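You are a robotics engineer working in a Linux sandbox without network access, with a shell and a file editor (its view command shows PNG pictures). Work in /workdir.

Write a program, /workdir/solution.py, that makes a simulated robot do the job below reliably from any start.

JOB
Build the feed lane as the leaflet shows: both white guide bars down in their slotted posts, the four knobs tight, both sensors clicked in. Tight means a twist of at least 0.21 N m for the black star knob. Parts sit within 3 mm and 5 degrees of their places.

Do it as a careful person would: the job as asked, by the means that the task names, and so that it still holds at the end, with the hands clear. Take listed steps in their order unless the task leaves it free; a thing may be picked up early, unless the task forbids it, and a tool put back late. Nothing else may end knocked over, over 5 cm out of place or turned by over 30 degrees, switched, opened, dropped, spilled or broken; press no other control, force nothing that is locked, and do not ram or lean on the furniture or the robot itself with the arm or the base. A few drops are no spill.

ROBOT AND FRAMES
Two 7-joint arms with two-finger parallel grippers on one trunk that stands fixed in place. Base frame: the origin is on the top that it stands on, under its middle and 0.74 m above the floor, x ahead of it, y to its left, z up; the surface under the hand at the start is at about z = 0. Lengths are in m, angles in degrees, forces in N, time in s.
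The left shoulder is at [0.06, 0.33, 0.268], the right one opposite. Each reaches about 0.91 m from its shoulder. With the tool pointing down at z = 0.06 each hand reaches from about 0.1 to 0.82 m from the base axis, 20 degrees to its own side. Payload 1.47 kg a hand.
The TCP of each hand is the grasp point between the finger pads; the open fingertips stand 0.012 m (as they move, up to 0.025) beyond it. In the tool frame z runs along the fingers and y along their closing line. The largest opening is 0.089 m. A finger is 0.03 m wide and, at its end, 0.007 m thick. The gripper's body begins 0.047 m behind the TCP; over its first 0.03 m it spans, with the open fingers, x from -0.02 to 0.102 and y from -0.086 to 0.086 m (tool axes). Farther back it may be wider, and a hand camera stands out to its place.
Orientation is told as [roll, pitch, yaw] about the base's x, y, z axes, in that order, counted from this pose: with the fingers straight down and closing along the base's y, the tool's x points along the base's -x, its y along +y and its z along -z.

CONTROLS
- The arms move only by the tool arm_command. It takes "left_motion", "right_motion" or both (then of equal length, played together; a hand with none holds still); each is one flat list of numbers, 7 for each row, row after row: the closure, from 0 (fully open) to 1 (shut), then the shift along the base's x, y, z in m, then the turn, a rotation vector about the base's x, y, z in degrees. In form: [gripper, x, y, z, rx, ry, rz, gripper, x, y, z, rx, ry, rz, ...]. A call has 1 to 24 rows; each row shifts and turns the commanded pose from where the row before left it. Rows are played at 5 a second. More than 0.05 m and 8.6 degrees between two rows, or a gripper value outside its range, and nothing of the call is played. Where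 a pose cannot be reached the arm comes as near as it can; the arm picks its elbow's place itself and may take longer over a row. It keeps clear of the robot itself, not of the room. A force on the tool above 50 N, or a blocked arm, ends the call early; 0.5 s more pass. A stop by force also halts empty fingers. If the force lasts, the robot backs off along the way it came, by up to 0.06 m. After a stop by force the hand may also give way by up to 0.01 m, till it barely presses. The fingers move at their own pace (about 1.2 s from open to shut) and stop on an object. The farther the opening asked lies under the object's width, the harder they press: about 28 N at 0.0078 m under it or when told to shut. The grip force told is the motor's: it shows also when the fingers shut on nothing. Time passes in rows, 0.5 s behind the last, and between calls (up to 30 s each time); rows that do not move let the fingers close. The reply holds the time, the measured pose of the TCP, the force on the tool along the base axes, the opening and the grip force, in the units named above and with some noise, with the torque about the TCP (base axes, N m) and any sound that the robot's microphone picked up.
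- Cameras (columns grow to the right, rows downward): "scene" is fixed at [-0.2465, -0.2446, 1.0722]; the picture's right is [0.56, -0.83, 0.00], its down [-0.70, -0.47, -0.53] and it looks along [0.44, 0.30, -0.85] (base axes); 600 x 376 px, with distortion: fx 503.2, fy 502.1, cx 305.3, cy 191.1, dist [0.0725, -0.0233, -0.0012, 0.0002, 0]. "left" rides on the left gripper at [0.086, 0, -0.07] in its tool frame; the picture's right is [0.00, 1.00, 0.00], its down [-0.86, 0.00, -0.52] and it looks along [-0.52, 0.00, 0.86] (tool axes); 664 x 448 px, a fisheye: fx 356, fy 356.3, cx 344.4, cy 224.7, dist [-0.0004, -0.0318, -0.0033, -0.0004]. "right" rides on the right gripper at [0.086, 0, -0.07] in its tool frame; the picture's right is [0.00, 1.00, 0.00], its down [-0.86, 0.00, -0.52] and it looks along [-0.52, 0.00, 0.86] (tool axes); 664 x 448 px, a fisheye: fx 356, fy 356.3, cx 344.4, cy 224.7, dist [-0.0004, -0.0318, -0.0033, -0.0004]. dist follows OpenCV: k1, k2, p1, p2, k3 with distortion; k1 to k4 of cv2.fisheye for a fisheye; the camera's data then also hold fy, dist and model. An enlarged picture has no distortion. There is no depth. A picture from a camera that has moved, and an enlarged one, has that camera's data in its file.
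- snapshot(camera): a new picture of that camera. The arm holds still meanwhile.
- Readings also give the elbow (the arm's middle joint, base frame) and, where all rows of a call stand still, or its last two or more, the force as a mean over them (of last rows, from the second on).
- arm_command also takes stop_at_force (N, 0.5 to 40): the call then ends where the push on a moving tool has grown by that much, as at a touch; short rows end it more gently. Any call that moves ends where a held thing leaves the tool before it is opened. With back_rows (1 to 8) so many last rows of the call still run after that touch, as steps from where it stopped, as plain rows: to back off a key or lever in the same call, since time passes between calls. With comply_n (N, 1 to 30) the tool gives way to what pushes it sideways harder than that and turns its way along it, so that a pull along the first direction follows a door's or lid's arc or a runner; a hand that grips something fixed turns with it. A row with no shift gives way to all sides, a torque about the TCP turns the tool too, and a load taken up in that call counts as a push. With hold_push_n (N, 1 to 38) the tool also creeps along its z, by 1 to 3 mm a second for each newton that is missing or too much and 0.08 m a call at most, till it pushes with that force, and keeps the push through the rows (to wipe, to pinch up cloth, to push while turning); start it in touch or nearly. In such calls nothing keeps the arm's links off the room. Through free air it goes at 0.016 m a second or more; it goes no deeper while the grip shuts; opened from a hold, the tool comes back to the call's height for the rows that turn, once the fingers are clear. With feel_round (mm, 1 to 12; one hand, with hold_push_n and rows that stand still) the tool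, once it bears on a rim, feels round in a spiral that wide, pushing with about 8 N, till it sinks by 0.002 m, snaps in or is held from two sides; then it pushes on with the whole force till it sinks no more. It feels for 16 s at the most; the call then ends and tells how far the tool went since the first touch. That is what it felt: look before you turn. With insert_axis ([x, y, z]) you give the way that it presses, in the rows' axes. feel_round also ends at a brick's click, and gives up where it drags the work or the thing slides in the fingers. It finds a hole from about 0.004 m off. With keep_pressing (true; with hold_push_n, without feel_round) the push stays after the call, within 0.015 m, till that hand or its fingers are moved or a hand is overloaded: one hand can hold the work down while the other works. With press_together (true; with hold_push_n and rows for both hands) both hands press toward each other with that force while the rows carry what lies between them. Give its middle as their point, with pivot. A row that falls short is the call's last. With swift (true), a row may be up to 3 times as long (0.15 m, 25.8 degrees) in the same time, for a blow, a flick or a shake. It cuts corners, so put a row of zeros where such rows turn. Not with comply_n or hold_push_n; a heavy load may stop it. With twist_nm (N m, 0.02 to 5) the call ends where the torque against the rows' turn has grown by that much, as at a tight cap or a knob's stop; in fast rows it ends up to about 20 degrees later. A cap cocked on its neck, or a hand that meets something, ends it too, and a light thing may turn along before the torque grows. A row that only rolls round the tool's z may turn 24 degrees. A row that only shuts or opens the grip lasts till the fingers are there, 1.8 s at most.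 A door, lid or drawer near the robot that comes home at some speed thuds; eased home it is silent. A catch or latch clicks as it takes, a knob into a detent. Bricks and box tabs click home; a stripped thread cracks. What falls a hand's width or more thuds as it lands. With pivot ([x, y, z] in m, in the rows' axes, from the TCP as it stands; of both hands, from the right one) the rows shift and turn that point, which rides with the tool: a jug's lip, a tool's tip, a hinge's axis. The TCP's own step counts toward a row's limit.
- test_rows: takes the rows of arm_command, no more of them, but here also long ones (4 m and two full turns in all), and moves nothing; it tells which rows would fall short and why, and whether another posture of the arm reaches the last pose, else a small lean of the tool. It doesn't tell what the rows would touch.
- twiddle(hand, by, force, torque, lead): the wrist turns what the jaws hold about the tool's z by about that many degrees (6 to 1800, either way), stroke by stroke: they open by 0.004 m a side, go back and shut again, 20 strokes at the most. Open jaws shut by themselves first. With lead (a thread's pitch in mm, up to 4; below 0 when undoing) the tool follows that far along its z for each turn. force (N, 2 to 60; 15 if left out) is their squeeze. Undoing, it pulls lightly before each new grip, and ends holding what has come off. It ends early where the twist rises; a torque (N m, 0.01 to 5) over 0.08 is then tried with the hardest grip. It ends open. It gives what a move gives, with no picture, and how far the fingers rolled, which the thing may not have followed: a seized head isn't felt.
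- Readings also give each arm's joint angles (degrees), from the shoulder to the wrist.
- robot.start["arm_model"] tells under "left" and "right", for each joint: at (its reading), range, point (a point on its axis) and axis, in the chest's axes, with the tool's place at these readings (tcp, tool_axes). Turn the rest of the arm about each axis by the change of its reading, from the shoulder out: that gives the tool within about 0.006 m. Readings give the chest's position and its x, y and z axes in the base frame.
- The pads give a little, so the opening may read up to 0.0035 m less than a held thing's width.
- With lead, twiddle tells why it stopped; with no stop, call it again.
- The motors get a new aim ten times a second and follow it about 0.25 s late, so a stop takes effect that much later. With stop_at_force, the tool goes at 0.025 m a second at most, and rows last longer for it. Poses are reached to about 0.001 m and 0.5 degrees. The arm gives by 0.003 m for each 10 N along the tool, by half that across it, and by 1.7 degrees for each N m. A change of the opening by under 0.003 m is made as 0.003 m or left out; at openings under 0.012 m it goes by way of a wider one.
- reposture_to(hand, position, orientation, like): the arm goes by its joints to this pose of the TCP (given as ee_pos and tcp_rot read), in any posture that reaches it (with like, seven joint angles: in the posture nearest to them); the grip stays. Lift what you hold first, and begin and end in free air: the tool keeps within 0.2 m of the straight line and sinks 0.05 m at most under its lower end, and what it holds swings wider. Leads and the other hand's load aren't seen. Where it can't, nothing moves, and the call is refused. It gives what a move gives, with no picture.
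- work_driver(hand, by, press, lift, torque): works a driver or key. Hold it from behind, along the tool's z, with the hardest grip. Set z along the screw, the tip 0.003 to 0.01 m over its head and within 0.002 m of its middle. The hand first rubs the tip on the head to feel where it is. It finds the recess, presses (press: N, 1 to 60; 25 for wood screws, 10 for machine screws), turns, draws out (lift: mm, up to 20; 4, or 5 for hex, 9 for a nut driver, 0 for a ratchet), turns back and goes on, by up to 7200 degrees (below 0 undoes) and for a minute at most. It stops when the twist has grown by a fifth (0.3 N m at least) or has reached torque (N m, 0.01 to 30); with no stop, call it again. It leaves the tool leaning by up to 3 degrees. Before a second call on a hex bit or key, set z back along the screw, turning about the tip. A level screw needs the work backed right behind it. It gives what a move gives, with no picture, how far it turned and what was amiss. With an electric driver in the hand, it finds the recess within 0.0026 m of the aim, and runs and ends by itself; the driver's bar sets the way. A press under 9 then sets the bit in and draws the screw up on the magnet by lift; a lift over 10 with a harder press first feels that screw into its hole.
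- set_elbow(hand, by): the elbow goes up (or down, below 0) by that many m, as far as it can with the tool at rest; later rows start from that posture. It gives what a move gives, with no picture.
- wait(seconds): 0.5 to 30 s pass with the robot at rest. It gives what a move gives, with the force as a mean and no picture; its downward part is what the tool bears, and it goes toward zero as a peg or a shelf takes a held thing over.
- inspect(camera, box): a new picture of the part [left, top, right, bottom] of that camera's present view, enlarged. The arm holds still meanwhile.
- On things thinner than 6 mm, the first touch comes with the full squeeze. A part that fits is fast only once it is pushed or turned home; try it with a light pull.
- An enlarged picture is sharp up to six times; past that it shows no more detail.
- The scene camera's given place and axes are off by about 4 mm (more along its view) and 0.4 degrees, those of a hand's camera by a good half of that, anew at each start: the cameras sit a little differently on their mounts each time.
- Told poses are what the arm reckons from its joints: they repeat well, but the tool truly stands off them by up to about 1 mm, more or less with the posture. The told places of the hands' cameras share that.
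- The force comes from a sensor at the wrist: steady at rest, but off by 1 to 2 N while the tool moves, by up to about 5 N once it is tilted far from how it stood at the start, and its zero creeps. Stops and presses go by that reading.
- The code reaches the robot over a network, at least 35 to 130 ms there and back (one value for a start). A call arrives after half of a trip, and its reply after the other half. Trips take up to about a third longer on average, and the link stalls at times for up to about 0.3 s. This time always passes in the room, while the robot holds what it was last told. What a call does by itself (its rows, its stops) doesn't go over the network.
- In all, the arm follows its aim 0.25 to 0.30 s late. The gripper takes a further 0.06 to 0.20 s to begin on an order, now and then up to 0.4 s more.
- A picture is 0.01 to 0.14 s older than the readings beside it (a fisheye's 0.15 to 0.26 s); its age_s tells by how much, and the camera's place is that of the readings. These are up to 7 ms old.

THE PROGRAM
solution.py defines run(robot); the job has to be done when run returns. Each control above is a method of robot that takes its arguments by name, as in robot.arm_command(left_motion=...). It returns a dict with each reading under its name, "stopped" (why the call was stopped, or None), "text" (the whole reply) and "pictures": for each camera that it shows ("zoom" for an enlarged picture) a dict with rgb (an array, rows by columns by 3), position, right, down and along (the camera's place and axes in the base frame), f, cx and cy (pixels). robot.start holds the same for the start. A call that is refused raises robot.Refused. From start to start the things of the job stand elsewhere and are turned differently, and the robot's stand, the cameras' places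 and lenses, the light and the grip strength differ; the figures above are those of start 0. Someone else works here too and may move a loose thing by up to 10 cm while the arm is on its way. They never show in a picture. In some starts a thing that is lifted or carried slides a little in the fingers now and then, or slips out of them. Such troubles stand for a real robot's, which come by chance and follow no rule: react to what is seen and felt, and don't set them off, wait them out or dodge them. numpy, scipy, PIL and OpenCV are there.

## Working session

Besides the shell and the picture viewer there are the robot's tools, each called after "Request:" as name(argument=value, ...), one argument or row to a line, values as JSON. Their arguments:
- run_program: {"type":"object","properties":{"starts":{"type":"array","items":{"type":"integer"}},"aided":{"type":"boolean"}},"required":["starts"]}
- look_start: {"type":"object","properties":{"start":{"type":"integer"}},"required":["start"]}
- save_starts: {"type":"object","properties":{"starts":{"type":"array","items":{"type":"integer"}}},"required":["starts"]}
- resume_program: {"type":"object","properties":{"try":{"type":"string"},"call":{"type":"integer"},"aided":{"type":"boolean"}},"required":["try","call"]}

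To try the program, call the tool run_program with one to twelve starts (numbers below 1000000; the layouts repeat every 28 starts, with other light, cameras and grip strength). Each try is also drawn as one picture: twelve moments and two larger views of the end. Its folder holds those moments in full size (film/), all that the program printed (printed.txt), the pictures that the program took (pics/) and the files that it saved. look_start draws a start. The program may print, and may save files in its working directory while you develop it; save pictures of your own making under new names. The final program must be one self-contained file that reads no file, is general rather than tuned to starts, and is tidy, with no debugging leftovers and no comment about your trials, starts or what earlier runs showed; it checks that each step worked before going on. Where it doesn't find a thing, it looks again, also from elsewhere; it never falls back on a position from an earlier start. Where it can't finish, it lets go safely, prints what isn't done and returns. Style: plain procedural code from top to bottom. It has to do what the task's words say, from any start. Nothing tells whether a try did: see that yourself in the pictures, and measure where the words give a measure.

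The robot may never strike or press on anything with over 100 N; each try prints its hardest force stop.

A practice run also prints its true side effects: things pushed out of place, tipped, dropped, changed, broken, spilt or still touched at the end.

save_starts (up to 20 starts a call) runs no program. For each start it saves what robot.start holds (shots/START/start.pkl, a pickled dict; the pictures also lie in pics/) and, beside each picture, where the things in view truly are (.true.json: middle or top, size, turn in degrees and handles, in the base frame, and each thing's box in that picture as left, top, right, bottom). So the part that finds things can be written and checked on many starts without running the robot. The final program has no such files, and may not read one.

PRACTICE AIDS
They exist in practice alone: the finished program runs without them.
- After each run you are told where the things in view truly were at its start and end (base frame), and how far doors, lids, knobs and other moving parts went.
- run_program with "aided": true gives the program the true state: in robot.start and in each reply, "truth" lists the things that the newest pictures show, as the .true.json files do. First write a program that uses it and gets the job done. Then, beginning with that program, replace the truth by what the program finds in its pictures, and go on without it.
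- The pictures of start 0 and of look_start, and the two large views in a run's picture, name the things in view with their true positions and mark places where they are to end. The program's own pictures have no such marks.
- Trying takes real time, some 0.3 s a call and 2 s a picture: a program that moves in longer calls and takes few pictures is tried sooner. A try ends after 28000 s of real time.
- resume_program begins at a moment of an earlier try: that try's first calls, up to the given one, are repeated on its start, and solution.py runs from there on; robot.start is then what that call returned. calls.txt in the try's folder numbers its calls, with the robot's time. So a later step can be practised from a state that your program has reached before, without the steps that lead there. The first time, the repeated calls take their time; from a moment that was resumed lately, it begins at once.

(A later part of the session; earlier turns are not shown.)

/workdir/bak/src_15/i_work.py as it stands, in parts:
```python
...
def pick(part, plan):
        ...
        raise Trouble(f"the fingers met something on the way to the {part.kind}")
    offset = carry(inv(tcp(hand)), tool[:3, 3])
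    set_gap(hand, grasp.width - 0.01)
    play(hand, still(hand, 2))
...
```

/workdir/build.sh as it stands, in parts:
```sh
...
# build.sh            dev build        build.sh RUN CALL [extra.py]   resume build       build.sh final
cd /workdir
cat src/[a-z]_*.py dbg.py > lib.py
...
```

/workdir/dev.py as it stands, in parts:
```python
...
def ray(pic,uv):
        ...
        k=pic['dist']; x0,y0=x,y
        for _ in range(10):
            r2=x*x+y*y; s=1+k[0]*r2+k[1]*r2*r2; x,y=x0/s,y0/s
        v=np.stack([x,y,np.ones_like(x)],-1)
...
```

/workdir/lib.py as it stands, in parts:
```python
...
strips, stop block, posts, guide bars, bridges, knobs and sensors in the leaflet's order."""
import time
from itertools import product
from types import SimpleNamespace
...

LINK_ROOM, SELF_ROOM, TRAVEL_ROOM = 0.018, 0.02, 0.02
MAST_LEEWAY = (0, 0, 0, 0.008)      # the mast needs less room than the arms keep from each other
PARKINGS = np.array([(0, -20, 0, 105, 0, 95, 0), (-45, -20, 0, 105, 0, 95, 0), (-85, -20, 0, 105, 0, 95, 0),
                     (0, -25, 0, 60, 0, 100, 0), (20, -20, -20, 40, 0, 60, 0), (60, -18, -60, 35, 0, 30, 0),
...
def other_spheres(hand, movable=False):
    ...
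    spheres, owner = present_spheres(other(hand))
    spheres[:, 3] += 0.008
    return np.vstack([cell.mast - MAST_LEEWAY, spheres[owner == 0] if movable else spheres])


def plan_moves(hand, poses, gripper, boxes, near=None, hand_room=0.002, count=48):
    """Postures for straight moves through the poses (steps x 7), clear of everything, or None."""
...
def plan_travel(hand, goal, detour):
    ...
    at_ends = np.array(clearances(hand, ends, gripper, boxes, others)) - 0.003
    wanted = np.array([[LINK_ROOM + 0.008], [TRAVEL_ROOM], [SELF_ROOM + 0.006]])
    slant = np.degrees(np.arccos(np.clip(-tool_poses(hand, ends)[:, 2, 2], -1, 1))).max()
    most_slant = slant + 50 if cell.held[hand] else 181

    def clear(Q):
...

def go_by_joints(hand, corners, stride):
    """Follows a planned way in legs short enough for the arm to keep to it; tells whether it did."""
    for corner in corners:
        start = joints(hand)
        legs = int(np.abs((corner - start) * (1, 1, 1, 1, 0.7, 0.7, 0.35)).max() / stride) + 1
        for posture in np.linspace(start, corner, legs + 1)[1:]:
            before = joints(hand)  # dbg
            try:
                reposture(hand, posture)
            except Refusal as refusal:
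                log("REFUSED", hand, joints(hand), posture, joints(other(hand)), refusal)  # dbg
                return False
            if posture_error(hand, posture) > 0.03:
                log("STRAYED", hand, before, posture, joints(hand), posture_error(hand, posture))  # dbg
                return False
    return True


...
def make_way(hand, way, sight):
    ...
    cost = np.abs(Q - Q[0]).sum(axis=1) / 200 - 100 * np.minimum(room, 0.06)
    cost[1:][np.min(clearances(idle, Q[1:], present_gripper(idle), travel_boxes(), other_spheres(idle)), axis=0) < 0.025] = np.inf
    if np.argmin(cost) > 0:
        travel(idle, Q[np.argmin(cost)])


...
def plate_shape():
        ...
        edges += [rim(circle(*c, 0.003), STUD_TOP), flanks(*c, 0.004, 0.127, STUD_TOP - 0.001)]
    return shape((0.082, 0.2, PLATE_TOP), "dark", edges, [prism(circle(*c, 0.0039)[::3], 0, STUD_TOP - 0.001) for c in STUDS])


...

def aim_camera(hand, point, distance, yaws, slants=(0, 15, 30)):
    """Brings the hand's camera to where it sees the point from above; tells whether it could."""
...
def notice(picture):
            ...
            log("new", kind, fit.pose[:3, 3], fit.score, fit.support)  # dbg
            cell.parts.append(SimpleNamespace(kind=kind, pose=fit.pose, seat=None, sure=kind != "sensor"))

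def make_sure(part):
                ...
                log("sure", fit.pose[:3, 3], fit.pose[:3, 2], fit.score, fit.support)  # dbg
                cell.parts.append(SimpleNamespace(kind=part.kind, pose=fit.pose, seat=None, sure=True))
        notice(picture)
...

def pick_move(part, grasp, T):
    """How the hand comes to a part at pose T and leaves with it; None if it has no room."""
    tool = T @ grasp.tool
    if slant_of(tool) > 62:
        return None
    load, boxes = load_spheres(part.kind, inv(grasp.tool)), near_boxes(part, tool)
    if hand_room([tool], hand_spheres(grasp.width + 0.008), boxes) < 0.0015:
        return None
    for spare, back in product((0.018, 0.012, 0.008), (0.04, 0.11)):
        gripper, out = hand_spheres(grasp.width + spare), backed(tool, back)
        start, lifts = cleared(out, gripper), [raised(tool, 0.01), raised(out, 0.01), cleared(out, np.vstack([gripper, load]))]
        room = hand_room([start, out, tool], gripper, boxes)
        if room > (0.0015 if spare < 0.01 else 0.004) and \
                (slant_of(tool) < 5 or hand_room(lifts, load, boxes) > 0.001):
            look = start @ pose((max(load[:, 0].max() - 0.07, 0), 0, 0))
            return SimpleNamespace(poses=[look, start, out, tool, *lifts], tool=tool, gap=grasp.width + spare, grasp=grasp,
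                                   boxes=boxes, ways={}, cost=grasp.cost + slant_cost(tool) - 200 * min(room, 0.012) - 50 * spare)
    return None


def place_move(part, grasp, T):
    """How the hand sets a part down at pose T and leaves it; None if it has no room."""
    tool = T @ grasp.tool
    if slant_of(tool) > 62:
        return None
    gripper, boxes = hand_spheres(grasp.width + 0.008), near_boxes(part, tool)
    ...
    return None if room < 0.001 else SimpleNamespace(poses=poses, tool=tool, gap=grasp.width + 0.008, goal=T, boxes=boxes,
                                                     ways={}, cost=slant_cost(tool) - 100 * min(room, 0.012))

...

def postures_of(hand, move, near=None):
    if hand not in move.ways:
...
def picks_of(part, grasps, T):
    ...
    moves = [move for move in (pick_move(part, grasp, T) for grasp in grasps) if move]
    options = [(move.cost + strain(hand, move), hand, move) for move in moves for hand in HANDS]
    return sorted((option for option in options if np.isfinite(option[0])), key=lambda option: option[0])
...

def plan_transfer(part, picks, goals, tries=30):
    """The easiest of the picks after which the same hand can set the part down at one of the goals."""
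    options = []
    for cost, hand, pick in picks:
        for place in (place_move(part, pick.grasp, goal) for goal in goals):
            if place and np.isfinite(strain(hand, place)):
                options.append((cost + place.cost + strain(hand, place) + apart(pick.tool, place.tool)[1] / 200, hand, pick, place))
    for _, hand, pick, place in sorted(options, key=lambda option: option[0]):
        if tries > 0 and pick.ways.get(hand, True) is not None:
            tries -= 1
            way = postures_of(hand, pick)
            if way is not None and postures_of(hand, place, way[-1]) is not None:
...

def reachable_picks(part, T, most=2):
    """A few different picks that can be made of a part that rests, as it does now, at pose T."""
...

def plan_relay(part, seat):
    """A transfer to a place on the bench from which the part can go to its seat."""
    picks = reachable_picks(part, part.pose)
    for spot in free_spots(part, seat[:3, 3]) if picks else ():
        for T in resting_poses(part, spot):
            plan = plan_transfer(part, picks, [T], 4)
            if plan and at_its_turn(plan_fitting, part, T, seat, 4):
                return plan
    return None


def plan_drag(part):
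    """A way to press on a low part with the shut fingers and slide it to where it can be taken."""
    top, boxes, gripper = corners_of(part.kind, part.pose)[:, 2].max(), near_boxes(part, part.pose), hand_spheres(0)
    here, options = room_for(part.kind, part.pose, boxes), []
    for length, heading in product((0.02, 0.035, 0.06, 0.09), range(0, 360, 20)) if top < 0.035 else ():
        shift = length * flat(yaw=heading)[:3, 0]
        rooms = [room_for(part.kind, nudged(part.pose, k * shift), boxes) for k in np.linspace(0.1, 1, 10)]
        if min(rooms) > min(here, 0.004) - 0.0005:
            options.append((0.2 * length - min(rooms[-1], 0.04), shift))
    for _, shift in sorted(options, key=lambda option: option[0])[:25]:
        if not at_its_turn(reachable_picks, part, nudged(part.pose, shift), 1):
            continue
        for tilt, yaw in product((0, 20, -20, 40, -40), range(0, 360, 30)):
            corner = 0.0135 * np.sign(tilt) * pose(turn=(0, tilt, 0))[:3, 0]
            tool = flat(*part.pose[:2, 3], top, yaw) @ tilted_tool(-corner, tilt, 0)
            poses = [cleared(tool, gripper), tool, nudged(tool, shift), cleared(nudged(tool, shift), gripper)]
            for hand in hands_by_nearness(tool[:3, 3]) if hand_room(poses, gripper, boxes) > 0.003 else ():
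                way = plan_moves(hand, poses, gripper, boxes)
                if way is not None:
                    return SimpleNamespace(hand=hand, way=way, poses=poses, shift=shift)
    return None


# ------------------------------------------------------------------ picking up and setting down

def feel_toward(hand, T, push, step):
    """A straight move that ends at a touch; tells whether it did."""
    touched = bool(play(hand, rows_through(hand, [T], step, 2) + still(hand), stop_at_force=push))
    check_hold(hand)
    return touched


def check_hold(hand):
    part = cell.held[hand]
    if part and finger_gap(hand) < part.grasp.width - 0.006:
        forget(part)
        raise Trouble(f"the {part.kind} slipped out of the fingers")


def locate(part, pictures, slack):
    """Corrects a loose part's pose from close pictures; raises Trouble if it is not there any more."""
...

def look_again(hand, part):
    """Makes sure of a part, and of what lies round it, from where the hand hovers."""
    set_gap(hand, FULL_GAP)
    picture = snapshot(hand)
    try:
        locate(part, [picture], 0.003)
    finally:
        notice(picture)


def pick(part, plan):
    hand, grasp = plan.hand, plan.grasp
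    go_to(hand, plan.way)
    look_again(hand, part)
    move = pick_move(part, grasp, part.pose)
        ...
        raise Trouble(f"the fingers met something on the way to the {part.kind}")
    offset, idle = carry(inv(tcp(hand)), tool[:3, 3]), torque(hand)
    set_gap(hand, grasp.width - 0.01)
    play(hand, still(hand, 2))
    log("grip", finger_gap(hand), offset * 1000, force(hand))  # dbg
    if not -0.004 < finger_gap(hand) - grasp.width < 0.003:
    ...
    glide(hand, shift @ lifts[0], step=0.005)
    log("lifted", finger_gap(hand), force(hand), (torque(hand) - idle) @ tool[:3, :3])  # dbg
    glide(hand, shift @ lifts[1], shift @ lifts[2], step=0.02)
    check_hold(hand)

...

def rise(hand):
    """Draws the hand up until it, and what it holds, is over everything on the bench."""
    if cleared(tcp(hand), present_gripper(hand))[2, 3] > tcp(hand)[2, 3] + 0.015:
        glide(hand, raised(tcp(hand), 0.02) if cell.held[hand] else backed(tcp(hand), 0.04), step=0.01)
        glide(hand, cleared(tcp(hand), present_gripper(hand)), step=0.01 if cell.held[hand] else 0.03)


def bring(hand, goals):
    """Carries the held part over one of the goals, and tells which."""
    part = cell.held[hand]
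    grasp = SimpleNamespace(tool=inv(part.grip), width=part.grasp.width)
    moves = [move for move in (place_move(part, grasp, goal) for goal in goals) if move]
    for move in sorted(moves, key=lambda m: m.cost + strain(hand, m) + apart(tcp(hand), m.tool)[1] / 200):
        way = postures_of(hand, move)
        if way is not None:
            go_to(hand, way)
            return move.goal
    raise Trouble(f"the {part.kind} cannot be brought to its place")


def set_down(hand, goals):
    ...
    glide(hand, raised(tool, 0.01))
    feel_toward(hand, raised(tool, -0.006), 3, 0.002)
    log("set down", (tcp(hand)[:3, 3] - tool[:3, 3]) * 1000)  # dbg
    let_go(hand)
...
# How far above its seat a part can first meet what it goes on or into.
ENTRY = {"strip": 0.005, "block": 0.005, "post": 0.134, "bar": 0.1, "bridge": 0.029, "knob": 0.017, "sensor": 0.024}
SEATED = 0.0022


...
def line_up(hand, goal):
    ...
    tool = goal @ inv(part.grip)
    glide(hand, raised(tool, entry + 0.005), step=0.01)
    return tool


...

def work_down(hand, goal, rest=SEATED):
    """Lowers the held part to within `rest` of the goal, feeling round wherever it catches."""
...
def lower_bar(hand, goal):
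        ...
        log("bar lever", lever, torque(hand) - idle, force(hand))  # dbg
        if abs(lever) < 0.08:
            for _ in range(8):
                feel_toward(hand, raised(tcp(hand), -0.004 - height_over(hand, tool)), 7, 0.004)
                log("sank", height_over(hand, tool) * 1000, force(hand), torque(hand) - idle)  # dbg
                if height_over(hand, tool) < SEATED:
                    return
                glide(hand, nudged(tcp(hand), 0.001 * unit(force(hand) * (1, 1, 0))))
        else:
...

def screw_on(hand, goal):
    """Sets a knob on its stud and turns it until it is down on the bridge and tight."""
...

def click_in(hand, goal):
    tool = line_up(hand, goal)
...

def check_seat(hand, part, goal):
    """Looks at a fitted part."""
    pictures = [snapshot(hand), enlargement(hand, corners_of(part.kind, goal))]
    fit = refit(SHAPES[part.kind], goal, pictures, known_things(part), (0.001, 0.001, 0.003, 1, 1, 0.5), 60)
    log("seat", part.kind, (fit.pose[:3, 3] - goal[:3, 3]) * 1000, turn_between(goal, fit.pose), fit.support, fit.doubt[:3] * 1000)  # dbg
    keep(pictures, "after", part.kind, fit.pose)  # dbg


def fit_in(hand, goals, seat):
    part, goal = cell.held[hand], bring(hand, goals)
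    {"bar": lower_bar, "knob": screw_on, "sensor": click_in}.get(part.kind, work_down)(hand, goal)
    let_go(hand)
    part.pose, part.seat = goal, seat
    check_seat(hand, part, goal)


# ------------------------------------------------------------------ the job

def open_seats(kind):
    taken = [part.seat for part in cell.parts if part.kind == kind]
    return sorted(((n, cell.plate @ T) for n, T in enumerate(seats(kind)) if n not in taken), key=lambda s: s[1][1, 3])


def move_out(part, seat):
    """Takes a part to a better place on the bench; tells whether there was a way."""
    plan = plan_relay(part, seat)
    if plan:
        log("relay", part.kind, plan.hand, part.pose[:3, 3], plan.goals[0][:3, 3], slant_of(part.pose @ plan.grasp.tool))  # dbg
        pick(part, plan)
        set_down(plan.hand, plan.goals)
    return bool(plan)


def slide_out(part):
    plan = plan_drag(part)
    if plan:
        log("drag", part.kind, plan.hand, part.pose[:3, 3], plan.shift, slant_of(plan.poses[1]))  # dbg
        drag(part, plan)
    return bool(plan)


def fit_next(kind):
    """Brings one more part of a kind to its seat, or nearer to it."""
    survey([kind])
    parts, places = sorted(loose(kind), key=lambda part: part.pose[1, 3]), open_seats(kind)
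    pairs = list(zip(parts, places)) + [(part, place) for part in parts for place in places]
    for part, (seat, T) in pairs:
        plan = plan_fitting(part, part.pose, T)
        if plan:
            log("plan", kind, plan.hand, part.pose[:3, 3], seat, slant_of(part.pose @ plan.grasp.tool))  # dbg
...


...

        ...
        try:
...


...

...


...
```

```bash
cd /workdir; python3 - <<'EOF'
import re
def sub(path, old, new):
    s=open(path).read(); assert s.count(old)==1, (path, old[:60], s.count(old)); open(path,'w').write(s.replace(old,new))
def swap(path, name, new):
    s=open(path).read(); m=re.search(r'^def '+name+r'\(.*?(?=^\S|\Z)', s, re.S|re.M); m=re.search(r'^def '+name+r'\([^\n]*\n(?:(?:[ \t][^\n]*)?\n)*', s, re.M); assert m,(path,name)
    tail='\n\n' if m.end()<len(s) else ''
    open(path,'w').write(s[:m.start()]+(new.strip('\n')+'\n'+tail if new else '')+s[m.end():])
open('ed.py','w').write('''import re
def sub(path, old, new):
    path='/workdir/src/'+path+'.py'; s=open(path).read(); assert s.count(old)==1, (path, old[:60], s.count(old)); open(path,'w').write(s.replace(old,new))
def swap(path, name, new):
    path='/workdir/src/'+path+'.py'; s=open(path).read(); m=re.search(r'^def '+name+r'\\([^\\n]*\\n(?:(?:[ \\t][^\\n]*)?\\n)*', s, re.M); assert m,(path,name)
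    tail='\\n\\n' if m.end()<len(s) else ''
    open(path,'w').write(s[:m.start()]+(new.strip('\\n')+'\\n'+tail if new else '')+s[m.end():])
''')
EOF
python3 - <<'EOF'
import sys; sys.path.insert(0,'/workdir')
from ed import *
sub('a_geom','import time\n','')
sub('c_move','''LINK_ROOM, SELF_ROOM, TRAVEL_ROOM = 0.018, 0.02, 0.02
MAST_LEEWAY = (0, 0, 0, 0.008)      # the mast needs less room than the arms keep from each other
''','''LINK_ROOM, SELF_ROOM, TRAVEL_ROOM = 0.018, 0.023, 0.02
MAST_LEEWAY = (0, 0, 0, 0.011)      # the mast needs less room than the arms keep from each other
# For each joint: the range in which the arm works easily, and how many degrees outside it count as one unit of cost.
EASY = np.array([(-130, 130, 15), (-55, 55, 12), (-90, 90, 60), (35, 162, 6), (-80, 80, 30), (20, 120, 12), (-160, 160, 10)])
''')
swap('c_move','glide','''
def glide(hand, *poses, step=0.03, slack=0.006):
    """Straight moves through free air."""
    stopped = play(hand, rows_through(hand, poses, step, 8) + still(hand))
    if stopped or apart(tcp(hand), poses[-1])[0] > slack:
        log("SHORT", joints(hand), (tcp(hand) - poses[-1])[:3, 3] * 1000, force(hand), extras())  # dbg
        raise Trouble(stopped or "the arm fell short of its aim")
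''')
sub('c_move','''    spheres[:, 3] += 0.008
''','''    spheres[:, 3] += 0.005
''')
swap('c_move','plan_moves','''
def awkwardness(Q):
    return (np.maximum(np.maximum(EASY[:, 0] - Q, Q - EASY[:, 1]), 0) / EASY[:, 2]).sum(axis=-1)


def ways_along(hand, Q, move, others, slack=0.0):
    """The clear ways (n x steps x 7) through a move's poses that begin at postures Q, and the cost of each."""
    gripper = hand_spheres(move.gap)
    ways, smooth = follow(hand, Q, move.poses)
    ways = ways[:, smooth].transpose(1, 0, 2)
    if not len(ways):
        return ways, np.zeros(0)
    links, _, own = (c.reshape(len(ways), -1).min(axis=1)
                     for c in clearances(hand, ways.reshape(-1, 7), gripper, move.boxes, others))
    cost = awkwardness(ways).max(axis=1) + 40 * np.maximum(0.06 - links, 0) + 80 * np.maximum(0.04 - own, 0)
    clear = (links > LINK_ROOM - slack) & (own > SELF_ROOM - slack)
    return ways[clear], cost[clear]


def plan_route(hand, move, near=None):
    """The best postures for a move: straight stretches through its poses with the fingers at its gap,
    clear of its boxes. None if there are none."""
    gripper, others = hand_spheres(move.gap), other_spheres(hand, movable=True)
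    middles = np.array([carry(T, gripper[:, :3]) for T in move.poses])
    if (room_gaps(middles, move.boxes) - gripper[:, 3]).min() < 0.0005 or wrist_reach(hand, move).max() > 0.72:
        return None
    Q = postures_for(hand, move.poses[0], 48)
    if len(Q):
        links, _, own = clearances(hand, Q, gripper, move.boxes, others)
        Q = Q[(links > LINK_ROOM) & (own > SELF_ROOM)]
    ways, costs = ways_along(hand, Q, move, others) if len(Q) else ((), ())
    if not len(ways):
        return None
    effort = np.abs(ways[:, 0] - (joints(hand) if near is None else near)) @ (1, 1, 1, 1, 1.5, 1, 0.3) / 150
    best = np.argmin(costs + effort + np.abs(ways[:, 0, [2, 4]]).sum(axis=1) / 150)
    return SimpleNamespace(hand=hand, move=move, way=ways[best], cost=costs[best])


def wrist_reach(hand, move):
    return norm([carry(T, (0, 0, -0.247)) - cell.arms[hand].points[0] for T in move.poses], axis=1)
''')
sub('c_move','''    wanted = np.array([[LINK_ROOM + 0.008], [TRAVEL_ROOM], [SELF_ROOM + 0.006]])
''','''    wanted = np.array([[LINK_ROOM + 0.008], [TRAVEL_ROOM], [SELF_ROOM + 0.006]])
    if at_ends[2, 1] < 0:
        raise Trouble("the robot is in its own way")
''')
swap('c_move','go_by_joints','''
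def go_by_joints(hand, corners, stride):
    """Follows a planned way in short legs, for as long as the arm keeps to it."""
    for corner in corners:
        start = joints(hand)
        legs = int(np.abs((corner - start) * (1, 1, 1, 1, 0.7, 0.7, 0.35)).max() / stride) + 1
        for posture in np.linspace(start, corner, legs + 1)[1:]:
            before = joints(hand)  # dbg
            try:
                reposture(hand, posture)
            except Refusal:
                log("REFUSED", hand, joints(hand), posture, joints(other(hand)))  # dbg
                return
            if posture_error(hand, posture) > 0.04:
                log("STRAYED", hand, before, posture, joints(hand), posture_error(hand, posture))  # dbg
                return
''')
swap('c_move','travel','''
def travel(hand, goal, good_enough):
    """Takes the tool to where a posture has it, until the posture that the arm ends in is good enough.
    Where the robot does not follow the plan, it goes by other ways and in shorter legs."""
    for attempt in range(5):
        go_by_joints(hand, plan_travel(hand, goal, detour=attempt > 1), 25 if attempt else 50)
        distance, angle = apart(tcp(hand), tool_poses(hand, goal)[0])
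        if distance < 0.005 and angle < 3 and good_enough():
            return
        log("again", hand, goal, joints(hand), distance, angle)  # dbg
    raise Trouble("the arm did not take the planned posture")
''')
sub('c_move','''    cost[1:][np.min(clearances(idle, Q[1:], present_gripper(idle), travel_boxes(), other_spheres(idle)), axis=0) < 0.025] = np.inf
    if np.argmin(cost) > 0:
        travel(idle, Q[np.argmin(cost)])
''','''    spare = np.min(clearances(idle, Q[1:], present_gripper(idle), travel_boxes(), other_spheres(idle)), axis=0)
    best = np.argmin(np.where(np.r_[True, spare > 0.028], cost, np.inf))
    if best:
        travel(idle, Q[best], lambda: posture_error(idle, Q[best]) < 0.08)
''')
swap('c_move','go_to','''
def go_to(route, sight=np.zeros((0, 4))):
    """Brings the arm to the beginning of a route, in a posture from which it can follow it."""
    hand = route.hand
    cell.trying = hand, route.move.tool
    if not cell.held[hand] and finger_gap(hand) > route.move.gap + 0.003:
        set_gap(hand, route.move.gap)
    make_way(hand, route.way, sight)
    travel(hand, route.way[0], lambda: len(ways_along(hand, joints(hand)[None], route.move, other_spheres(hand), 0.006)[0]))
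''')
sub('d_models','''    return shape((0.082, 0.2, PLATE_TOP), "dark", edges, [prism(circle(*c, 0.0039)[::3], 0, STUD_TOP - 0.001) for c in STUDS])
''','''    solids = [prism(circle(*c, 0.0039)[::3], 0, STUD_TOP - 0.001) for c in STUDS] + [prism(outlines[-1], 0, PLATE_TOP)]
    return shape((0.082, 0.2, PLATE_TOP), "dark", edges, solids)
''')
swap('f_find','aim_camera','''
def aim_camera(hand, point, distance, yaws):
    """Brings the hand's camera to where it sees the point from above; tells whether it could."""
    outward = (point - cell.arms[hand].points[0]) * (1, 1, 0)
    side = np.cross((0, 0, 1), unit(outward)) * (1 if norm(outward) < 0.4 else -1)
    boxes, routes = [(T, half + TRAVEL_ROOM) for T, half in travel_boxes()], []
    for slant, yaw in product((0, 15, 30), yaws):
        T = pose(point, slant * side) @ flat(yaw=yaw) @ DOWN @ pose((0.2 * distance - 0.086, 0, 0.07 - distance))
        route = plan_route(hand, SimpleNamespace(poses=[T], tool=T, gap=finger_gap(hand), boxes=boxes))
        if route:
            middles, radii, owner = body_spheres(hand, route.way[:1], HOUSING)
            body = np.vstack([np.c_[middles[0], radii][owner < 7], other_spheres(hand, movable=True)])
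            if not behind_spheres(point + 0.03 * BOX_CORNERS[:4], lens_at(hand, T).pose[:3, 3], body).any():
                routes.append(route)
                if route.cost < 1:
                    break
    for route in sorted((route for route in routes if route.cost < 5), key=lambda route: route.cost)[:2]:
        try:
            go_to(route, beads(point, route.move.tool[:3, 3], 0.07))
        except Trouble:
            continue
        play(hand, still(hand))
        return True
    return False
''')
sub('g_parts','seat=None, sure=kind != "sensor"))','seat=None, fast=False, sure=kind != "sensor"))')
sub('g_parts','seat=None, sure=True))','seat=None, fast=False, sure=True))')
swap('g_parts','survey','''
def survey(wanted, everywhere=True):
    """Looks where a thing was lost, then over the whole bench, then again from other places,
    until all things of the wanted kinds are known."""
    first = [(0.18, 0.15), (0.25, 0.42), (0.05, 0.42), (-0.12, 0.42), (-0.12, 0.15),
             (-0.12, -0.15), (0.18, -0.15), (0.25, -0.42), (0.05, -0.42), (-0.12, -0.42)]
    further = [(x, side * y) for side in (1, -1) for y in (0.0, 0.28, 0.55) for x in (0.3, 0.12, -0.03, -0.2)]
    views = [] if cell.lost_at is None else [(*cell.lost_at, 0.4)] + [(*(cell.lost_at + 0.08 * c), 0.34) for c in CORNERS]
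    views += [(*p, 0.48) for p in first if everywhere] + [(*p, 0.34) for p in further if everywhere]
    for view in views + [None]:
        for part in loose():
            if not part.sure and part.kind in wanted and not (view and set(missing()) & set(wanted)):
                make_sure(part)
        if not view or not set(missing()) & set(wanted):
            break
        picture = view_from_above(carry(cell.plate, (*view[:2], 0)), view[2])
        if picture:
            keep([picture], "survey", "plate", cell.plate)  # dbg
            notice(picture)
    cell.lost_at = None
''')
# ---- planning
swap('h_plan','strain','''
def setbacks(hand, move):
    """How often this move has gone wrong before."""
    differences = [apart(T, move.tool) for failed, T in cell.setbacks if failed == hand]
    return sum(distance < 0.03 and angle < 20 for distance, angle in differences)


def strain(hand, move):
    """Grows as a move comes too near to the shoulder or to the end of the arm's reach, and with each setback."""
    distances = wrist_reach(hand, move)
    return np.inf if distances.max() > 0.72 else \\
        30 * max(distances.max() - 0.6, 0.25 - distances.min(), 0) + distances.mean() + 4 * setbacks(hand, move)
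''')
sub('h_plan','def pick_move(part, grasp, T):','''def lookout(start, points):
    """The nearest pose, level with `start`, from which the hand's camera has the points in view."""
    poses = [nudged(start, unit(start[:3, 0] * (1, 1, 0)) * shift) for shift in np.arange(0, 0.11, 0.015)]
    return next((T for T in poses if project(lens_at(HANDS[0], T), points)[:, 1].min() > 20), poses[-1])


def pick_move(part, grasp, T):''')
swap('h_plan','pick_move','''
def pick_move(part, grasp, T):
    """How the hand looks at a part at pose T, comes to it and leaves with it; None if it has no room."""
    tool = T @ grasp.tool
    if slant_of(tool) > 62:
        return None
    load, boxes = load_spheres(part.kind, inv(grasp.tool)), near_boxes(part, tool)
    if hand_room([tool], hand_spheres(grasp.width + 0.008), boxes) < 0.0015:
        return None
    for spare, back in product((0.018, 0.012, 0.008), (0.04, 0.11)):
        gripper, out = hand_spheres(grasp.width + spare), backed(tool, back)
        start, loaded = cleared(out, gripper), np.vstack([gripper, load])
        room = hand_room([start, out, tool], gripper, boxes)
        if room < (0.0015 if spare < 0.01 else 0.004):
            continue
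        lifts = [raised(tool, 0.01), cleared(tool, loaded)]
        if slant_of(tool) > 5 and hand_room(lifts, loaded, boxes) < 0.001:
            lifts = [lifts[0], raised(out, 0.01), cleared(out, loaded)]
            if hand_room(lifts, load, boxes) < 0.001:
                continue
        return SimpleNamespace(poses=[lookout(start, corners_of(part.kind, T)), start, out, tool, *lifts], tool=tool,
                               gap=grasp.width + spare, grasp=grasp, boxes=boxes, routes={},
                               cost=grasp.cost + slant_cost(tool) - 200 * min(room, 0.012) - 50 * spare)
    return None
''')
sub('h_plan','ways={}, cost=slant_cost(tool) - 100','routes={}, cost=slant_cost(tool) - 100')
swap('h_plan','postures_of','''
def route_of(hand, move, near=None):
    if hand not in move.routes:
        move.routes[hand] = plan_route(hand, move, near)
    return move.routes[hand]


def easiest(options, tries=30):
    """The routes of the option (cost, hand, moves) that is cheapest with the arm's postures counted in, or None."""
    best, least = None, np.inf
    for cost, hand, moves in sorted(options, key=lambda option: option[0]):
        if cost >= least - 0.5 or not tries:
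            break
        if all(move.routes.get(hand, True) for move in moves):
            tries -= 1
            routes = [route_of(hand, moves[0])]
            routes += [route_of(hand, move, routes[0].way[-1]) for move in moves[1:] if routes[0]]
            if all(routes) and cost + sum(route.cost for route in routes) < least:
                best, least = routes, cost + sum(route.cost for route in routes)
    return best
''')
sub('h_plan','for move in moves for hand in HANDS]','for move in moves for hand in HANDS if setbacks(hand, move) < 2]')
swap('h_plan','plan_transfer','''
def plan_transfer(part, picks, goals, tries=30):
    """The easiest of the picks after which the same hand can set the part down at one of the goals."""
    options = []
    for cost, hand, pick in picks:
        for place in filter(None, (place_move(part, pick.grasp, goal) for goal in goals)):
            turn = apart(pick.tool, place.tool)[1]
            options.append((cost + place.cost + strain(hand, place) + turn / 200, hand, (pick, place)))
    routes = easiest(options, tries)
    return routes and SimpleNamespace(route=routes[0], goals=goals, cost=sum(route.cost for route in routes))
''')
swap('h_plan','reachable_picks','''
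def reachable_picks(part, T, most=3):
    """A few different picks that can be made of a part that rests, as it does now, at pose T."""
    picks, counts = [], {}
    for option in picks_of(part, seat_grasps(part.kind) + bench_grasps(part), T)[:120]:
        _, hand, move = option
        sort = hand, T[2, 2] < 0.9 and move.grasp.tool[2, 2] < -0.4
        if counts.get(sort, 0) < most and route_of(hand, move):
            counts[sort] = counts.get(sort, 0) + 1
            picks.append(option)
    return picks
''')
swap('h_plan','plan_relay','''
def plan_relay(part, seat):
    """A transfer to a place on the bench from which the part can go to its seat; an easy one if there is any."""
    picks, plans = reachable_picks(part, part.pose), []
    for spot in free_spots(part, seat[:3, 3]) if picks else ():
        for T in resting_poses(part, spot):
            plan = plan_transfer(part, picks, [T], 6)
            onward = plan and at_its_turn(plan_fitting, part, T, seat, 4)
            if onward:
                plans.append((plan.cost + onward.cost + (T[2, 2] < 0.9), plan))
                if plans[-1][0] < 1 + len(plans):
                    return min(plans, key=lambda option: option[0])[1]
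    return min(plans, key=lambda option: option[0])[1] if plans else None
''')
swap('h_plan','plan_drag','''
def plan_drag(part):
    """A route to press on a low part with the shut fingers and slide it to where it can be taken, or None."""
    top, boxes, gripper = corners_of(part.kind, part.pose)[:, 2].max(), near_boxes(part, part.pose), hand_spheres(0)
    here, shifts = room_for(part.kind, part.pose, boxes), []
    for length, heading in product((0.02, 0.035, 0.06, 0.09), range(0, 360, 15)) if top < 0.035 else ():
        shift = length * flat(yaw=heading)[:3, 0]
        rooms = [room_for(part.kind, nudged(part.pose, k * shift), boxes) for k in np.linspace(0.1, 1, 10)]
        rolls = part.kind == "strip" and abs(shift @ part.pose[:3, 0]) < 0.84 * length
        if min(rooms) > min(here, 0.004) - 0.0005 and not rolls:
            shifts.append((0.2 * length - min(rooms[-1], 0.04), shift))
    for _, shift in sorted(shifts, key=lambda option: option[0])[:25]:
        if not at_its_turn(reachable_picks, part, nudged(part.pose, shift), 1):
            continue
        options = []
        for tilt, yaw in product((0, 20, -20, 40, -40), range(0, 360, 30)):
            corner = 0.0135 * np.sign(tilt) * pose(turn=(0, tilt, 0))[:3, 0]
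            tool = flat(*part.pose[:2, 3], top, yaw) @ tilted_tool(-corner, tilt, 0)
            start = cleared(tool, gripper)
            poses = [lookout(start, corners_of(part.kind, part.pose)), start, tool, nudged(tool, shift), nudged(start, shift)]
            if hand_room(poses, gripper, boxes) > 0.003:
                move = SimpleNamespace(poses=poses, tool=tool, gap=0, boxes=boxes, routes={}, shift=shift)
                options += [(slant_cost(tool) + strain(hand, move), hand, (move,)) for hand in HANDS]
        routes = easiest(options, 60)
        if routes:
            return routes[0]
    return None


def plan_reach(part, height, gap):
    """A route that takes the fingertips straight down on a fitted part, to a height over its middle."""
    options = []
    for yaw in range(0, 360, 30):
        tool = part.pose @ flat(yaw=yaw) @ tilted_tool((0, 0, height), 0, gap)
        poses, boxes = [cleared(tool, hand_spheres(gap)), tool], near_boxes(part, tool)
        move = SimpleNamespace(poses=poses, tool=tool, gap=gap, boxes=boxes, routes={})
        options += [(strain(hand, move) + apart(tcp(hand), tool)[0] + apart(tcp(hand), tool)[1] / 200, hand, (move,))
                    for hand in HANDS]
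    routes = easiest(options)
    if not routes:
        raise Trouble(f"the {part.kind} cannot be reached on its seat")
    return routes[0]
''')
# ---- work
swap('i_work','look_again','''
def look_again(hand, part):
    """Makes sure of a part, and of what lies round it, from where the hand hovers."""
    play(hand, still(hand))
    picture = snapshot(hand)
    try:
        locate(part, [picture], 0.003)
    finally:
        notice(picture)
''')
sub('i_work','''def pick(part, plan):
    hand, grasp = plan.hand, plan.grasp
    go_to(hand, plan.way)
''','''def pick(part, route):
    hand, grasp = route.hand, route.move.grasp
    go_to(route)
    cell.closure[hand] = 1 - route.move.gap / FULL_GAP
''')
sub('i_work','''    offset, idle = carry(inv(tcp(hand)), tool[:3, 3]), torque(hand)
''','''    offset = carry(inv(tcp(hand)), tool[:3, 3])
''')
sub('i_work','log("grip", finger_gap(hand), offset','log("grip", finger_gap(hand) * 1000, offset')
sub('i_work','''    log("lifted", finger_gap(hand), force(hand), (torque(hand) - idle) @ tool[:3, :3])  # dbg
    glide(hand, shift @ lifts[1], shift @ lifts[2], step=0.02)
''','''    glide(hand, *(shift @ T for T in lifts[1:]), step=0.02)
''')
swap('i_work','drag','''
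def drag(part, route):
    """Slides a part over the bench under the shut fingers."""
    hand, before = route.hand, part.pose[:3, 3].copy()
    go_to(route)
    look_again(hand, part)
    start, tool = (nudged(T, (part.pose[:3, 3] - before) * (1, 1, 0)) for T in route.move.poses[1:3])
    glide(hand, start, raised(tool, 0.012))
    if feel_toward(hand, raised(tool, -0.004), 3, 0.002):
        press(hand, 6, rows_through(hand, [nudged(cell.aim[hand], route.move.shift)], 0.004, 2))
        log("dragged", (tcp(hand)[:3, 3] - tool[:3, 3]) * 1000, route.move.shift * 1000, force(hand))  # dbg
    glide(hand, raised(tcp(hand), start[2, 3] - tool[2, 3]), slack=0.02)
    forget(part)
    survey([part.kind], everywhere=False)
''')
sub('i_work','def check_hold(hand):','''def press(hand, push, rows=(), **options):
    """Creeps straight down until the tool pushes that hard, and keeps the push through the rows."""
    stopped = play(hand, still(hand, 2) + list(rows), hold_push_n=push, insert_axis=[0, 0, -1], **options)
    log("  pressed", push, options or "", (stopped or "")[:70], force(hand), extras())  # dbg
    check_hold(hand)


def check_hold(hand):''')
swap('i_work','rise','''
def rise(hand):
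    """Draws the hand up until it, and what it holds, is over everything on the bench."""
    step = 0.01 if cell.held[hand] else 0.03
    if cleared(tcp(hand), present_gripper(hand))[2, 3] > tcp(hand)[2, 3] + 0.015:
        glide(hand, raised(tcp(hand), 0.02) if cell.held[hand] else backed(tcp(hand), 0.04), step=0.01, slack=0.025)
        glide(hand, cleared(tcp(hand), present_gripper(hand)), step=step, slack=0.012)
''')
swap('i_work','bring','''
def bring(hand, goals):
    """Carries the held part over one of the goals, and tells which."""
    part = cell.held[hand]
    moves = filter(None, (place_move(part, part.grasp, goal) for goal in goals))
    options = [(move.cost + strain(hand, move) + apart(tcp(hand), move.tool)[1] / 200, hand, (move,)) for move in moves]
    routes = easiest(options, 80)
    if not routes:
        raise Trouble(f"the {part.kind} cannot be brought to its place")
    go_to(routes[0])
    check_hold(hand)
    return routes[0].move.goal
''')
sub('i_work','''    feel_toward(hand, raised(tool, -0.006), 3, 0.002)
    log("set down"''','''    feel_toward(hand, raised(tool, -0.015), 3, 0.002)
    log("set down"''')
sub('i_work','''ENTRY = {"strip": 0.005, "block": 0.005, "post": 0.134, "bar": 0.1, "bridge": 0.029, "knob": 0.017, "sensor": 0.024}
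SEATED = 0.0022
''','''ENTRY = {"strip": 0.005, "block": 0.005, "post": 0.134, "bar": 0.1, "bridge": 0.029, "knob": 0.009, "sensor": 0.024}
# How high a part may still seem to stand when it is down; the pockets are only 5 mm deep.
SEATED = {"strip": 0.0022, "block": 0.0022, "post": 0.0022, "bar": 0.006, "bridge": 0.004, "knob": 0.0035, "sensor": 0.004}
THREAD = 0.008      # how far a knob goes down as it is screwed on
''')
sub('i_work','''    glide(hand, raised(tool, entry + 0.005), step=0.01)
    return tool
''','''    glide(hand, raised(tool, entry + 0.008), step=0.01)
    return tool
''')
swap('i_work','feel_in','')
swap('i_work','work_down','''
def work_down(hand, goal):
    """Lowers the held part until it bears at the goal, feeling round wherever it catches."""
    kind = cell.held[hand].kind
    for _ in range(4):
        tool = line_up(hand, goal)
        if not feel_toward(hand, raised(tool, ENTRY[kind] - 0.02), 4, 0.002) and ENTRY[kind] > 0.016:
            feel_toward(hand, raised(tool, -0.01), 5, 0.004)
        log("sank", height_over(hand, tool) * 1000, force(hand))  # dbg
        before = np.inf
        while height_over(hand, tool) < before - 0.002:
            before = height_over(hand, tool)
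            for push, options in ((5, {}), (10, {"feel_round": 4})):
                press(hand, push, **options)
                log("  at", (tcp(hand)[:3, 3] - tool[:3, 3]) * 1000)  # dbg
                if height_over(hand, tool) < SEATED[kind]:
                    return
        glide(hand, raised(tcp(hand), ENTRY[kind] + 0.012 - height_over(hand, tool)), step=0.008, slack=0.02)
    raise Trouble(f"the {kind} does not go in")
''')
sub('i_work','if abs(lever) < 0.08:','if abs(lever) < 0.13:')
sub('i_work','for _ in range(8):\n                feel_toward(hand, raised(tcp(hand), -0.004','for _ in range(10):\n                feel_toward(hand, raised(tcp(hand), -0.008')
sub('i_work','if height_over(hand, tool) < SEATED:\n                    return\n                glide','if height_over(hand, tool) < SEATED["bar"]:\n                    return\n                glide')
swap('i_work','screw_on','')
swap('i_work','click_in','')
swap('i_work','check_seat','''
def check_seat(hand, part, goal):
    """Looks whether a part that was let go sits at the goal; if not, it counts as loose again."""
    corners = corners_of(part.kind, goal)
    pictures = [snapshot(hand), enlargement(hand, corners)]
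    if part.kind == "strip":        # its height shows only from the side
        aside = view_from_above(goal[:3, 3] + (0.13, 0, 0), 0.27) or view_from_above(goal[:3, 3] - (0.13, 0, 0), 0.27)
        pictures += [enlargement(aside.hand, corners)] if aside else []
    fit = refit(SHAPES[part.kind], goal, pictures, known_things(part), (0.001, 0.001, 0.003, 1, 1, 0.5), 60)
    shift, angle = fit.pose[:3, 3] - goal[:3, 3], apart(goal, fit.pose)[1]
    log("seat", part.kind, shift * 1000, turn_between(goal, fit.pose), fit.support, fit.doubt[:3] * 1000)  # dbg
    keep(pictures, "after", part.kind, fit.pose)  # dbg
    if fit.support < 0.25:
        forget(part)
        raise Trouble(f"the {part.kind} is not on its seat")
    if norm(shift[:2]) > 0.003 or shift[2] > SEATED[part.kind] + 0.0005 or angle > 5:
        part.pose = fit.pose
        raise Trouble(f"the {part.kind} does not sit right")
''')
swap('i_work','fit_in','''
def fit_in(hand, goals, seat):
    """Puts the held part on its seat. Knobs and sensors have yet to be made fast after that."""
    part, goal = cell.held[hand], bring(hand, goals)
    resting = raised(goal, THREAD) if part.kind == "knob" else goal
    (lower_bar if part.kind == "bar" else work_down)(hand, resting)
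    let_go(hand)
    check_seat(hand, part, resting)
    part.pose, part.seat, part.fast = goal, seat, part.kind not in ("knob", "sensor")


def tighten(part):
    """Turns a knob that sits on its stud until it is down on the bridge and tight."""
    route = plan_reach(part, 0.002, 0.046)
    hand, tool = route.hand, route.move.tool
    go_to(route)
    set_gap(hand, route.move.gap)
    if feel_toward(hand, tool, 5, 0.005):
        raise Trouble("the fingers met something on the way to the knob")
    for _ in range(4):
        stopped = call("twiddle", hand=hand, by=1800, force=20, torque=0.35, lead=1.25)
        cell.aim[hand] = tcp(hand)
        log("twiddle", stopped, (tcp(hand)[:3, 3] - tool[:3, 3]) * 1000, joints(hand), extras())  # dbg
        if stopped or height_over(hand, tool) < -THREAD - 0.003:
            break
    set_gap(hand, route.move.gap)
    rise(hand)
    check_seat(hand, part, part.pose)
    if "twist" not in (stopped or ""):
        raise Trouble(f"the knob is not tight yet ({stopped})")
    part.fast = True


def click_in(part):
    """Presses on a sensor that sits in its bridge until it snaps in."""
    route = plan_reach(part, SHAPES["sensor"].half[2], 0)
    hand, tool = route.hand, route.move.tool
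    go_to(route)
    glide(hand, raised(tool, 0.012))
    feel_toward(hand, raised(tool, -0.004), 3, 0.002)
    log("touch", height_over(hand, tool) * 1000, force(hand), extras())  # dbg
    for push in (28, 37):
        if "snap" not in cell.reply.get("heard", ""):
            press(hand, push)
            log("  at", (tcp(hand)[:3, 3] - tool[:3, 3]) * 1000)  # dbg
    snapped = "snap" in cell.reply.get("heard", "")
    glide(hand, route.move.poses[0], step=0.01, slack=0.02)
    check_seat(hand, part, part.pose)
    if not snapped:
        raise Trouble("the sensor did not click")
    part.fast = True
''')
swap('i_work','move_out','''
def move_out(part, seat):
    """Takes a part to a better place on the bench; tells whether there was a way."""
    plan = plan_relay(part, seat)
    if plan:
        log("relay", part.kind, plan.route.hand, part.pose[:3, 3], plan.goals[0][:3, 3], slant_of(plan.route.move.tool), plan.cost)  # dbg
        pick(part, plan.route)
        set_down(plan.route.hand, plan.goals)
    return bool(plan)
''')
swap('i_work','slide_out','''
def slide_out(part):
    route = plan_drag(part)
    if route:
        log("drag", part.kind, route.hand, part.pose[:3, 3], route.move.shift, slant_of(route.move.tool), route.cost)  # dbg
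        drag(part, route)
    return bool(route)


def near(kind, T, part, distance):
    return room_for(kind, T, [(part.pose, SHAPES[part.kind].half)]) < distance
''')
swap('i_work','fit_next','''
def fit_next(kind):
    """Brings one more part of a kind to its seat, or nearer to it, or clears what is in its way."""
    survey([kind], everywhere=not loose(kind))
    parts, places = sorted(loose(kind), key=lambda part: part.pose[1, 3]), open_seats(kind)
    pairs = [(part, (seat, T)) for part, (seat, T) in list(zip(parts, places)) + list(product(parts, places))
             if not any(near(kind, T, p, 0.002) for p in loose() if p is not part)]
    for part, (seat, T) in pairs:
        plan = plan_fitting(part, part.pose, T)
        if plan:
            log("plan", kind, plan.route.hand, part.pose[:3, 3], seat, slant_of(plan.route.move.tool), plan.cost)  # dbg
            pick(part, plan.route)
            return fit_in(plan.route.hand, plan.goals, seat)
    spots = [part.pose for part in parts] + [T for _, T in places]
    neighbours = [p for p in loose() if p.kind in ORDER and p.kind != kind and any(near(kind, T, p, 0.06) for T in spots)]
    if not (any(move_out(part, T) for part, (_, T) in pairs) or any(slide_out(part) for part in parts) or
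            any(move_out(part, open_seats(part.kind)[0][1]) for part in neighbours if open_seats(part.kind))):
        cell.setbacks, cell.trying = [], None
        raise Trouble(f"no {kind} can be reached" if parts else f"no further {kind} is to be seen")
''')
swap('i_work','attempt','''
def attempt(step, *arguments):
    """Runs a step and, if it goes wrong, says why and makes the hands free again."""
    for action in (lambda: step(*arguments), recover, recover, recover, recover):
        cell.trying = None
        try:
            return action()
        except Trouble as trouble:
            print(f"Trouble: {trouble}.")
            cell.setbacks += [cell.trying] if cell.trying else []
    raise Trouble("the hands could not be made free")
''')
sub('i_work','''    cell.robot, cell.reply, cell.rng, cell.parts, cell.lost_at = robot, robot.start, np.random.default_rng(0), [], None
''','''    cell.robot, cell.reply, cell.rng = robot, robot.start, np.random.default_rng(0)
    cell.parts, cell.lost_at, cell.setbacks, cell.trying = [], None, [], None
''')
swap('i_work','build','''
def still_to_do(kind):
    return COUNTS[kind] - sum(part.fast for part in cell.parts if part.kind == kind)


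def build():
    for kind in ORDER:
        if kind in ("post", "bar") and still_to_do(kind) == COUNTS[kind]:
            attempt(clear_ahead, kind)
        for _ in range(4 * COUNTS[kind] + 8):
            waiting = [part for part in cell.parts if part.seat is not None and not part.fast]
            checkpoint() if still_to_do(kind) else 0  # dbg
            if waiting:
                attempt(tighten if kind == "knob" else click_in, waiting[0])
            elif still_to_do(kind):
                attempt(fit_next, kind)
        if still_to_do(kind):
            raise Trouble(f"not every {kind} could be fitted")


def stand_back():
    """Empties the hands and takes them up, clear of the lane."""
    for hand, side in zip(HANDS, (1, -1)):
        if cell.held[hand]:
            press(hand, 3)
            let_go(hand)
        rise(hand)
        aim_camera(hand, np.array([0.35, 0.35 * side, 0]), 0.5, yaws_near(present_yaw(hand)))
''')
swap('i_work','run','''
def run(robot):
    setup(robot)
    for steps in ((find_plate, calibrate, lambda: survey(COUNTS), build), (stand_back,)):
        try:
            for step in steps:
                step()
        except Trouble as trouble:
            print(f"Stopped: {trouble}.")
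    undone = [f"{still_to_do(kind)} of {COUNTS[kind]} {kind}s" for kind in ORDER if still_to_do(kind)]
    print("Not fitted: " + ", ".join(undone) + "." if undone else "The feed lane is built.")
''')
EOF
cat > t14.py <<'EOF'
# offline: plan the whole job on a saved layout
from devp import *
import sys
def layout(s):
    fake(s); plate,parts=pickle.load(open(f'layouts/{s}.pkl','rb')); set_plate(plate); cell.parts=parts
    for p in parts:
        p.fast=False; p.sure=True
        if p.kind=='sensor' and s==7 and p.pose[0,3]>0.1: p.pose=flat(*p.pose[:3,3],-90)@pose(turn=(0,96,0))
        if p.kind=='sensor' and s==13 and p.pose[0,3]<0.2: p.pose=flat(*p.pose[:3,3],45.6)@pose(turn=(0,90,0))
def job(s):
    layout(s); print(s,end=' ')
    def pk(part,route): cell.cur=part; cell.sl=f"{round(slant_of(route.move.tool)) or ''}"+(f'*{route.cost:.0f}' if route.cost>2 else '')
    def fi(hand,goals,seat):
        cell.cur.pose=goals[0]; cell.cur.seat=seat; print(f'{cell.cur.kind[:2]}{hand[0].upper()}{cell.sl or ""}',end='')
        if cell.cur.kind in('knob','sensor'):
            r=plan_reach(cell.cur,*((0.002,0.046) if cell.cur.kind=='knob' else (0.027,0))); print(f'+{r.hand[0]}'+(f'*{r.cost:.0f}' if r.cost>2 else ''),end='')
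    def sd(hand,goals): cell.cur.pose=goals[0]; print(f'({cell.cur.kind[:2]}{hand[0].upper()}{cell.sl or ""}>{goals[0][0,3]:.2f},{goals[0][1,3]:.2f}{"U" if cell.cur.kind=="sensor" and goals[0][2,2]>.9 else ""})',end='')
    def dg(part,r): part.pose=nudged(part.pose,r.move.shift); print(f'<drag {part.kind[:2]}{r.hand[0].upper()}{slant_of(r.move.tool):.0f}*{r.cost:.0f} {r.move.shift[:2]}>',end='')
    lib.pick,lib.fit_in,lib.set_down,lib.drag,lib.survey,lib.log=pk,fi,sd,dg,lambda *k,**o:None,lambda *a:print('AHEAD',a[1],end=' ') if a[0]=='ahead' else None
    for kind in ORDER:
        t0=time.time()
        if kind in ('post','bar'): clear_ahead(kind); print(f'[{time.time()-t0:.0f}]' if time.time()-t0>4 else '',end='')
        for _ in range(8):
            if not loose(kind) or not open_seats(kind): break
            t0=time.time()
            try: fit_next(kind)
            except Trouble as e: print('!!',e,[p.pose[:3,3] for p in loose(kind)],end=' '); break
            finally: print(f'[{time.time()-t0:.0f}]' if time.time()-t0>4 else '',end=' ',flush=True)
    print()
if __name__=='__main__':
    for s in map(int,sys.argv[1:]): job(s)
EOF
./build.sh; export OMP_NUM_THREADS=1; (timeout 550 python3 t14.py 0 1 2 3 4 5 6 > o1.txt 2>&1 & timeout 550 python3 t14.py 7 8 9 10 11 12 13 > o2.txt 2>&1; wait); cat o1.txt o2.txt
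```

```text
0 stR stL blL [5]poR*3 poR poL (poL15>0.39,0.22)[8] poL15 baR baL15 brR brL15 knR+r knL*11+l*6 knL+l[4] (knR30>0.30,-0.08) knR+r seR36+r seL36+l*2 
1 stR stR (blL>0.45,-0.10) blR [6]poR poR15 poL [5]baR baL brR brL knR+r knR*10+l knR+l seR36*9+r seR+l 
2 stL stL blR poR poL poL (baR>0.39,-0.17)[78] (knR>0.33,0.11)[73] !! no post can be reached [array([ 0.132, -0.527,  0.052])] [71] baR baL brR15 brL knR+r[5] knR+r*6 knL+l knL+l seR36+r*2 (seR30>0.39,0.05) seL45+l 
3 stR stL blL [6]poL poL poL15 poL15*2 [5]baL baL15 brR brL15 knL+l knR+l knL+l[5] knL+l*6[4] seL36+l (seL>0.39,0.12) seL35+l*2 
4 stL stR (blL>0.45,-0.14) blR poR15 poR poL poR15 baR15 baR brR brR15 knR+r[5] knR+r knR+l knL+l (seR>0.45,-0.14) seL35+l (seR>0.45,-0.14)[5] seR45+r 
5 stR stR blR*2 [6]poR poL poR [5]baR baL brR brL knR+r knL+l knL+l knL+l seR36+r seR45+l 
6 stR <drag stR0*0 [0.018 0.03 ]> stL blR poR poR15 poL poL baR baL brR15*2 brL knR+r knR+r*2[5] knL+l (knR15>0.30,0.04) knR+l seR36+r seR36*4+l 
7 stR stR blR AHEAD sensor <drag seR40*2 [-0.035  0.   ]>[5]poR15 poR poR poR baR15 baR15 brR brL knR+r*2[5] knR*2+r knR+l knL+l seR41+l (seR30*2>0.45,-0.14)[7] seR35+r 
8 stR stL (blL>0.45,-0.13) blR poR poR15 poL baR baL brR brL knR+r*3 knL+l (knR30*3>0.45,-0.13)[4] knR+r 
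9 stL (blR15*2>0.45,-0.04) blR [7]poR poR poL poL [6]baR1 baL brR brL15*12 knL+r knL+r knL*4+l knL+r[5] seR46*3+l seR36*12+r 
10 stL blL [4]poR poL poL*4 poL baR baL brR brL knR+r[5] knR+r knR+r knL+l[6] seR46*3+r (seL>0.45,0.06)[6] seL45+l 
11 stR stR blR poR15 poR15 poR poL baR baR brR brL knR+r*3[5] knR+r knL+l knL+l seR36+r seR+l 
12 stR <drag stR0*0 [ 0.03  -0.052]> stR blR AHEAD knob (knL>0.45,-0.07)[4]poL poL poR poR baR baL brR brL knR+r knR+l[5] knL+l[5] knL+l (seR>0.45,-0.07)[5] seR35+l (seR*2>0.45,0.02)[17] seR35+r 
13 stR stR blR AHEAD sensor [9]poR15 poR15 poR poL*2 AHEAD sensor [7]baR15 baR brR brR knR+r*3[5] knR+r knR+l knL+l seR36+r !! no sensor can be reached [array([ 0.17 , -0.319,  0.013])] [4] 
```

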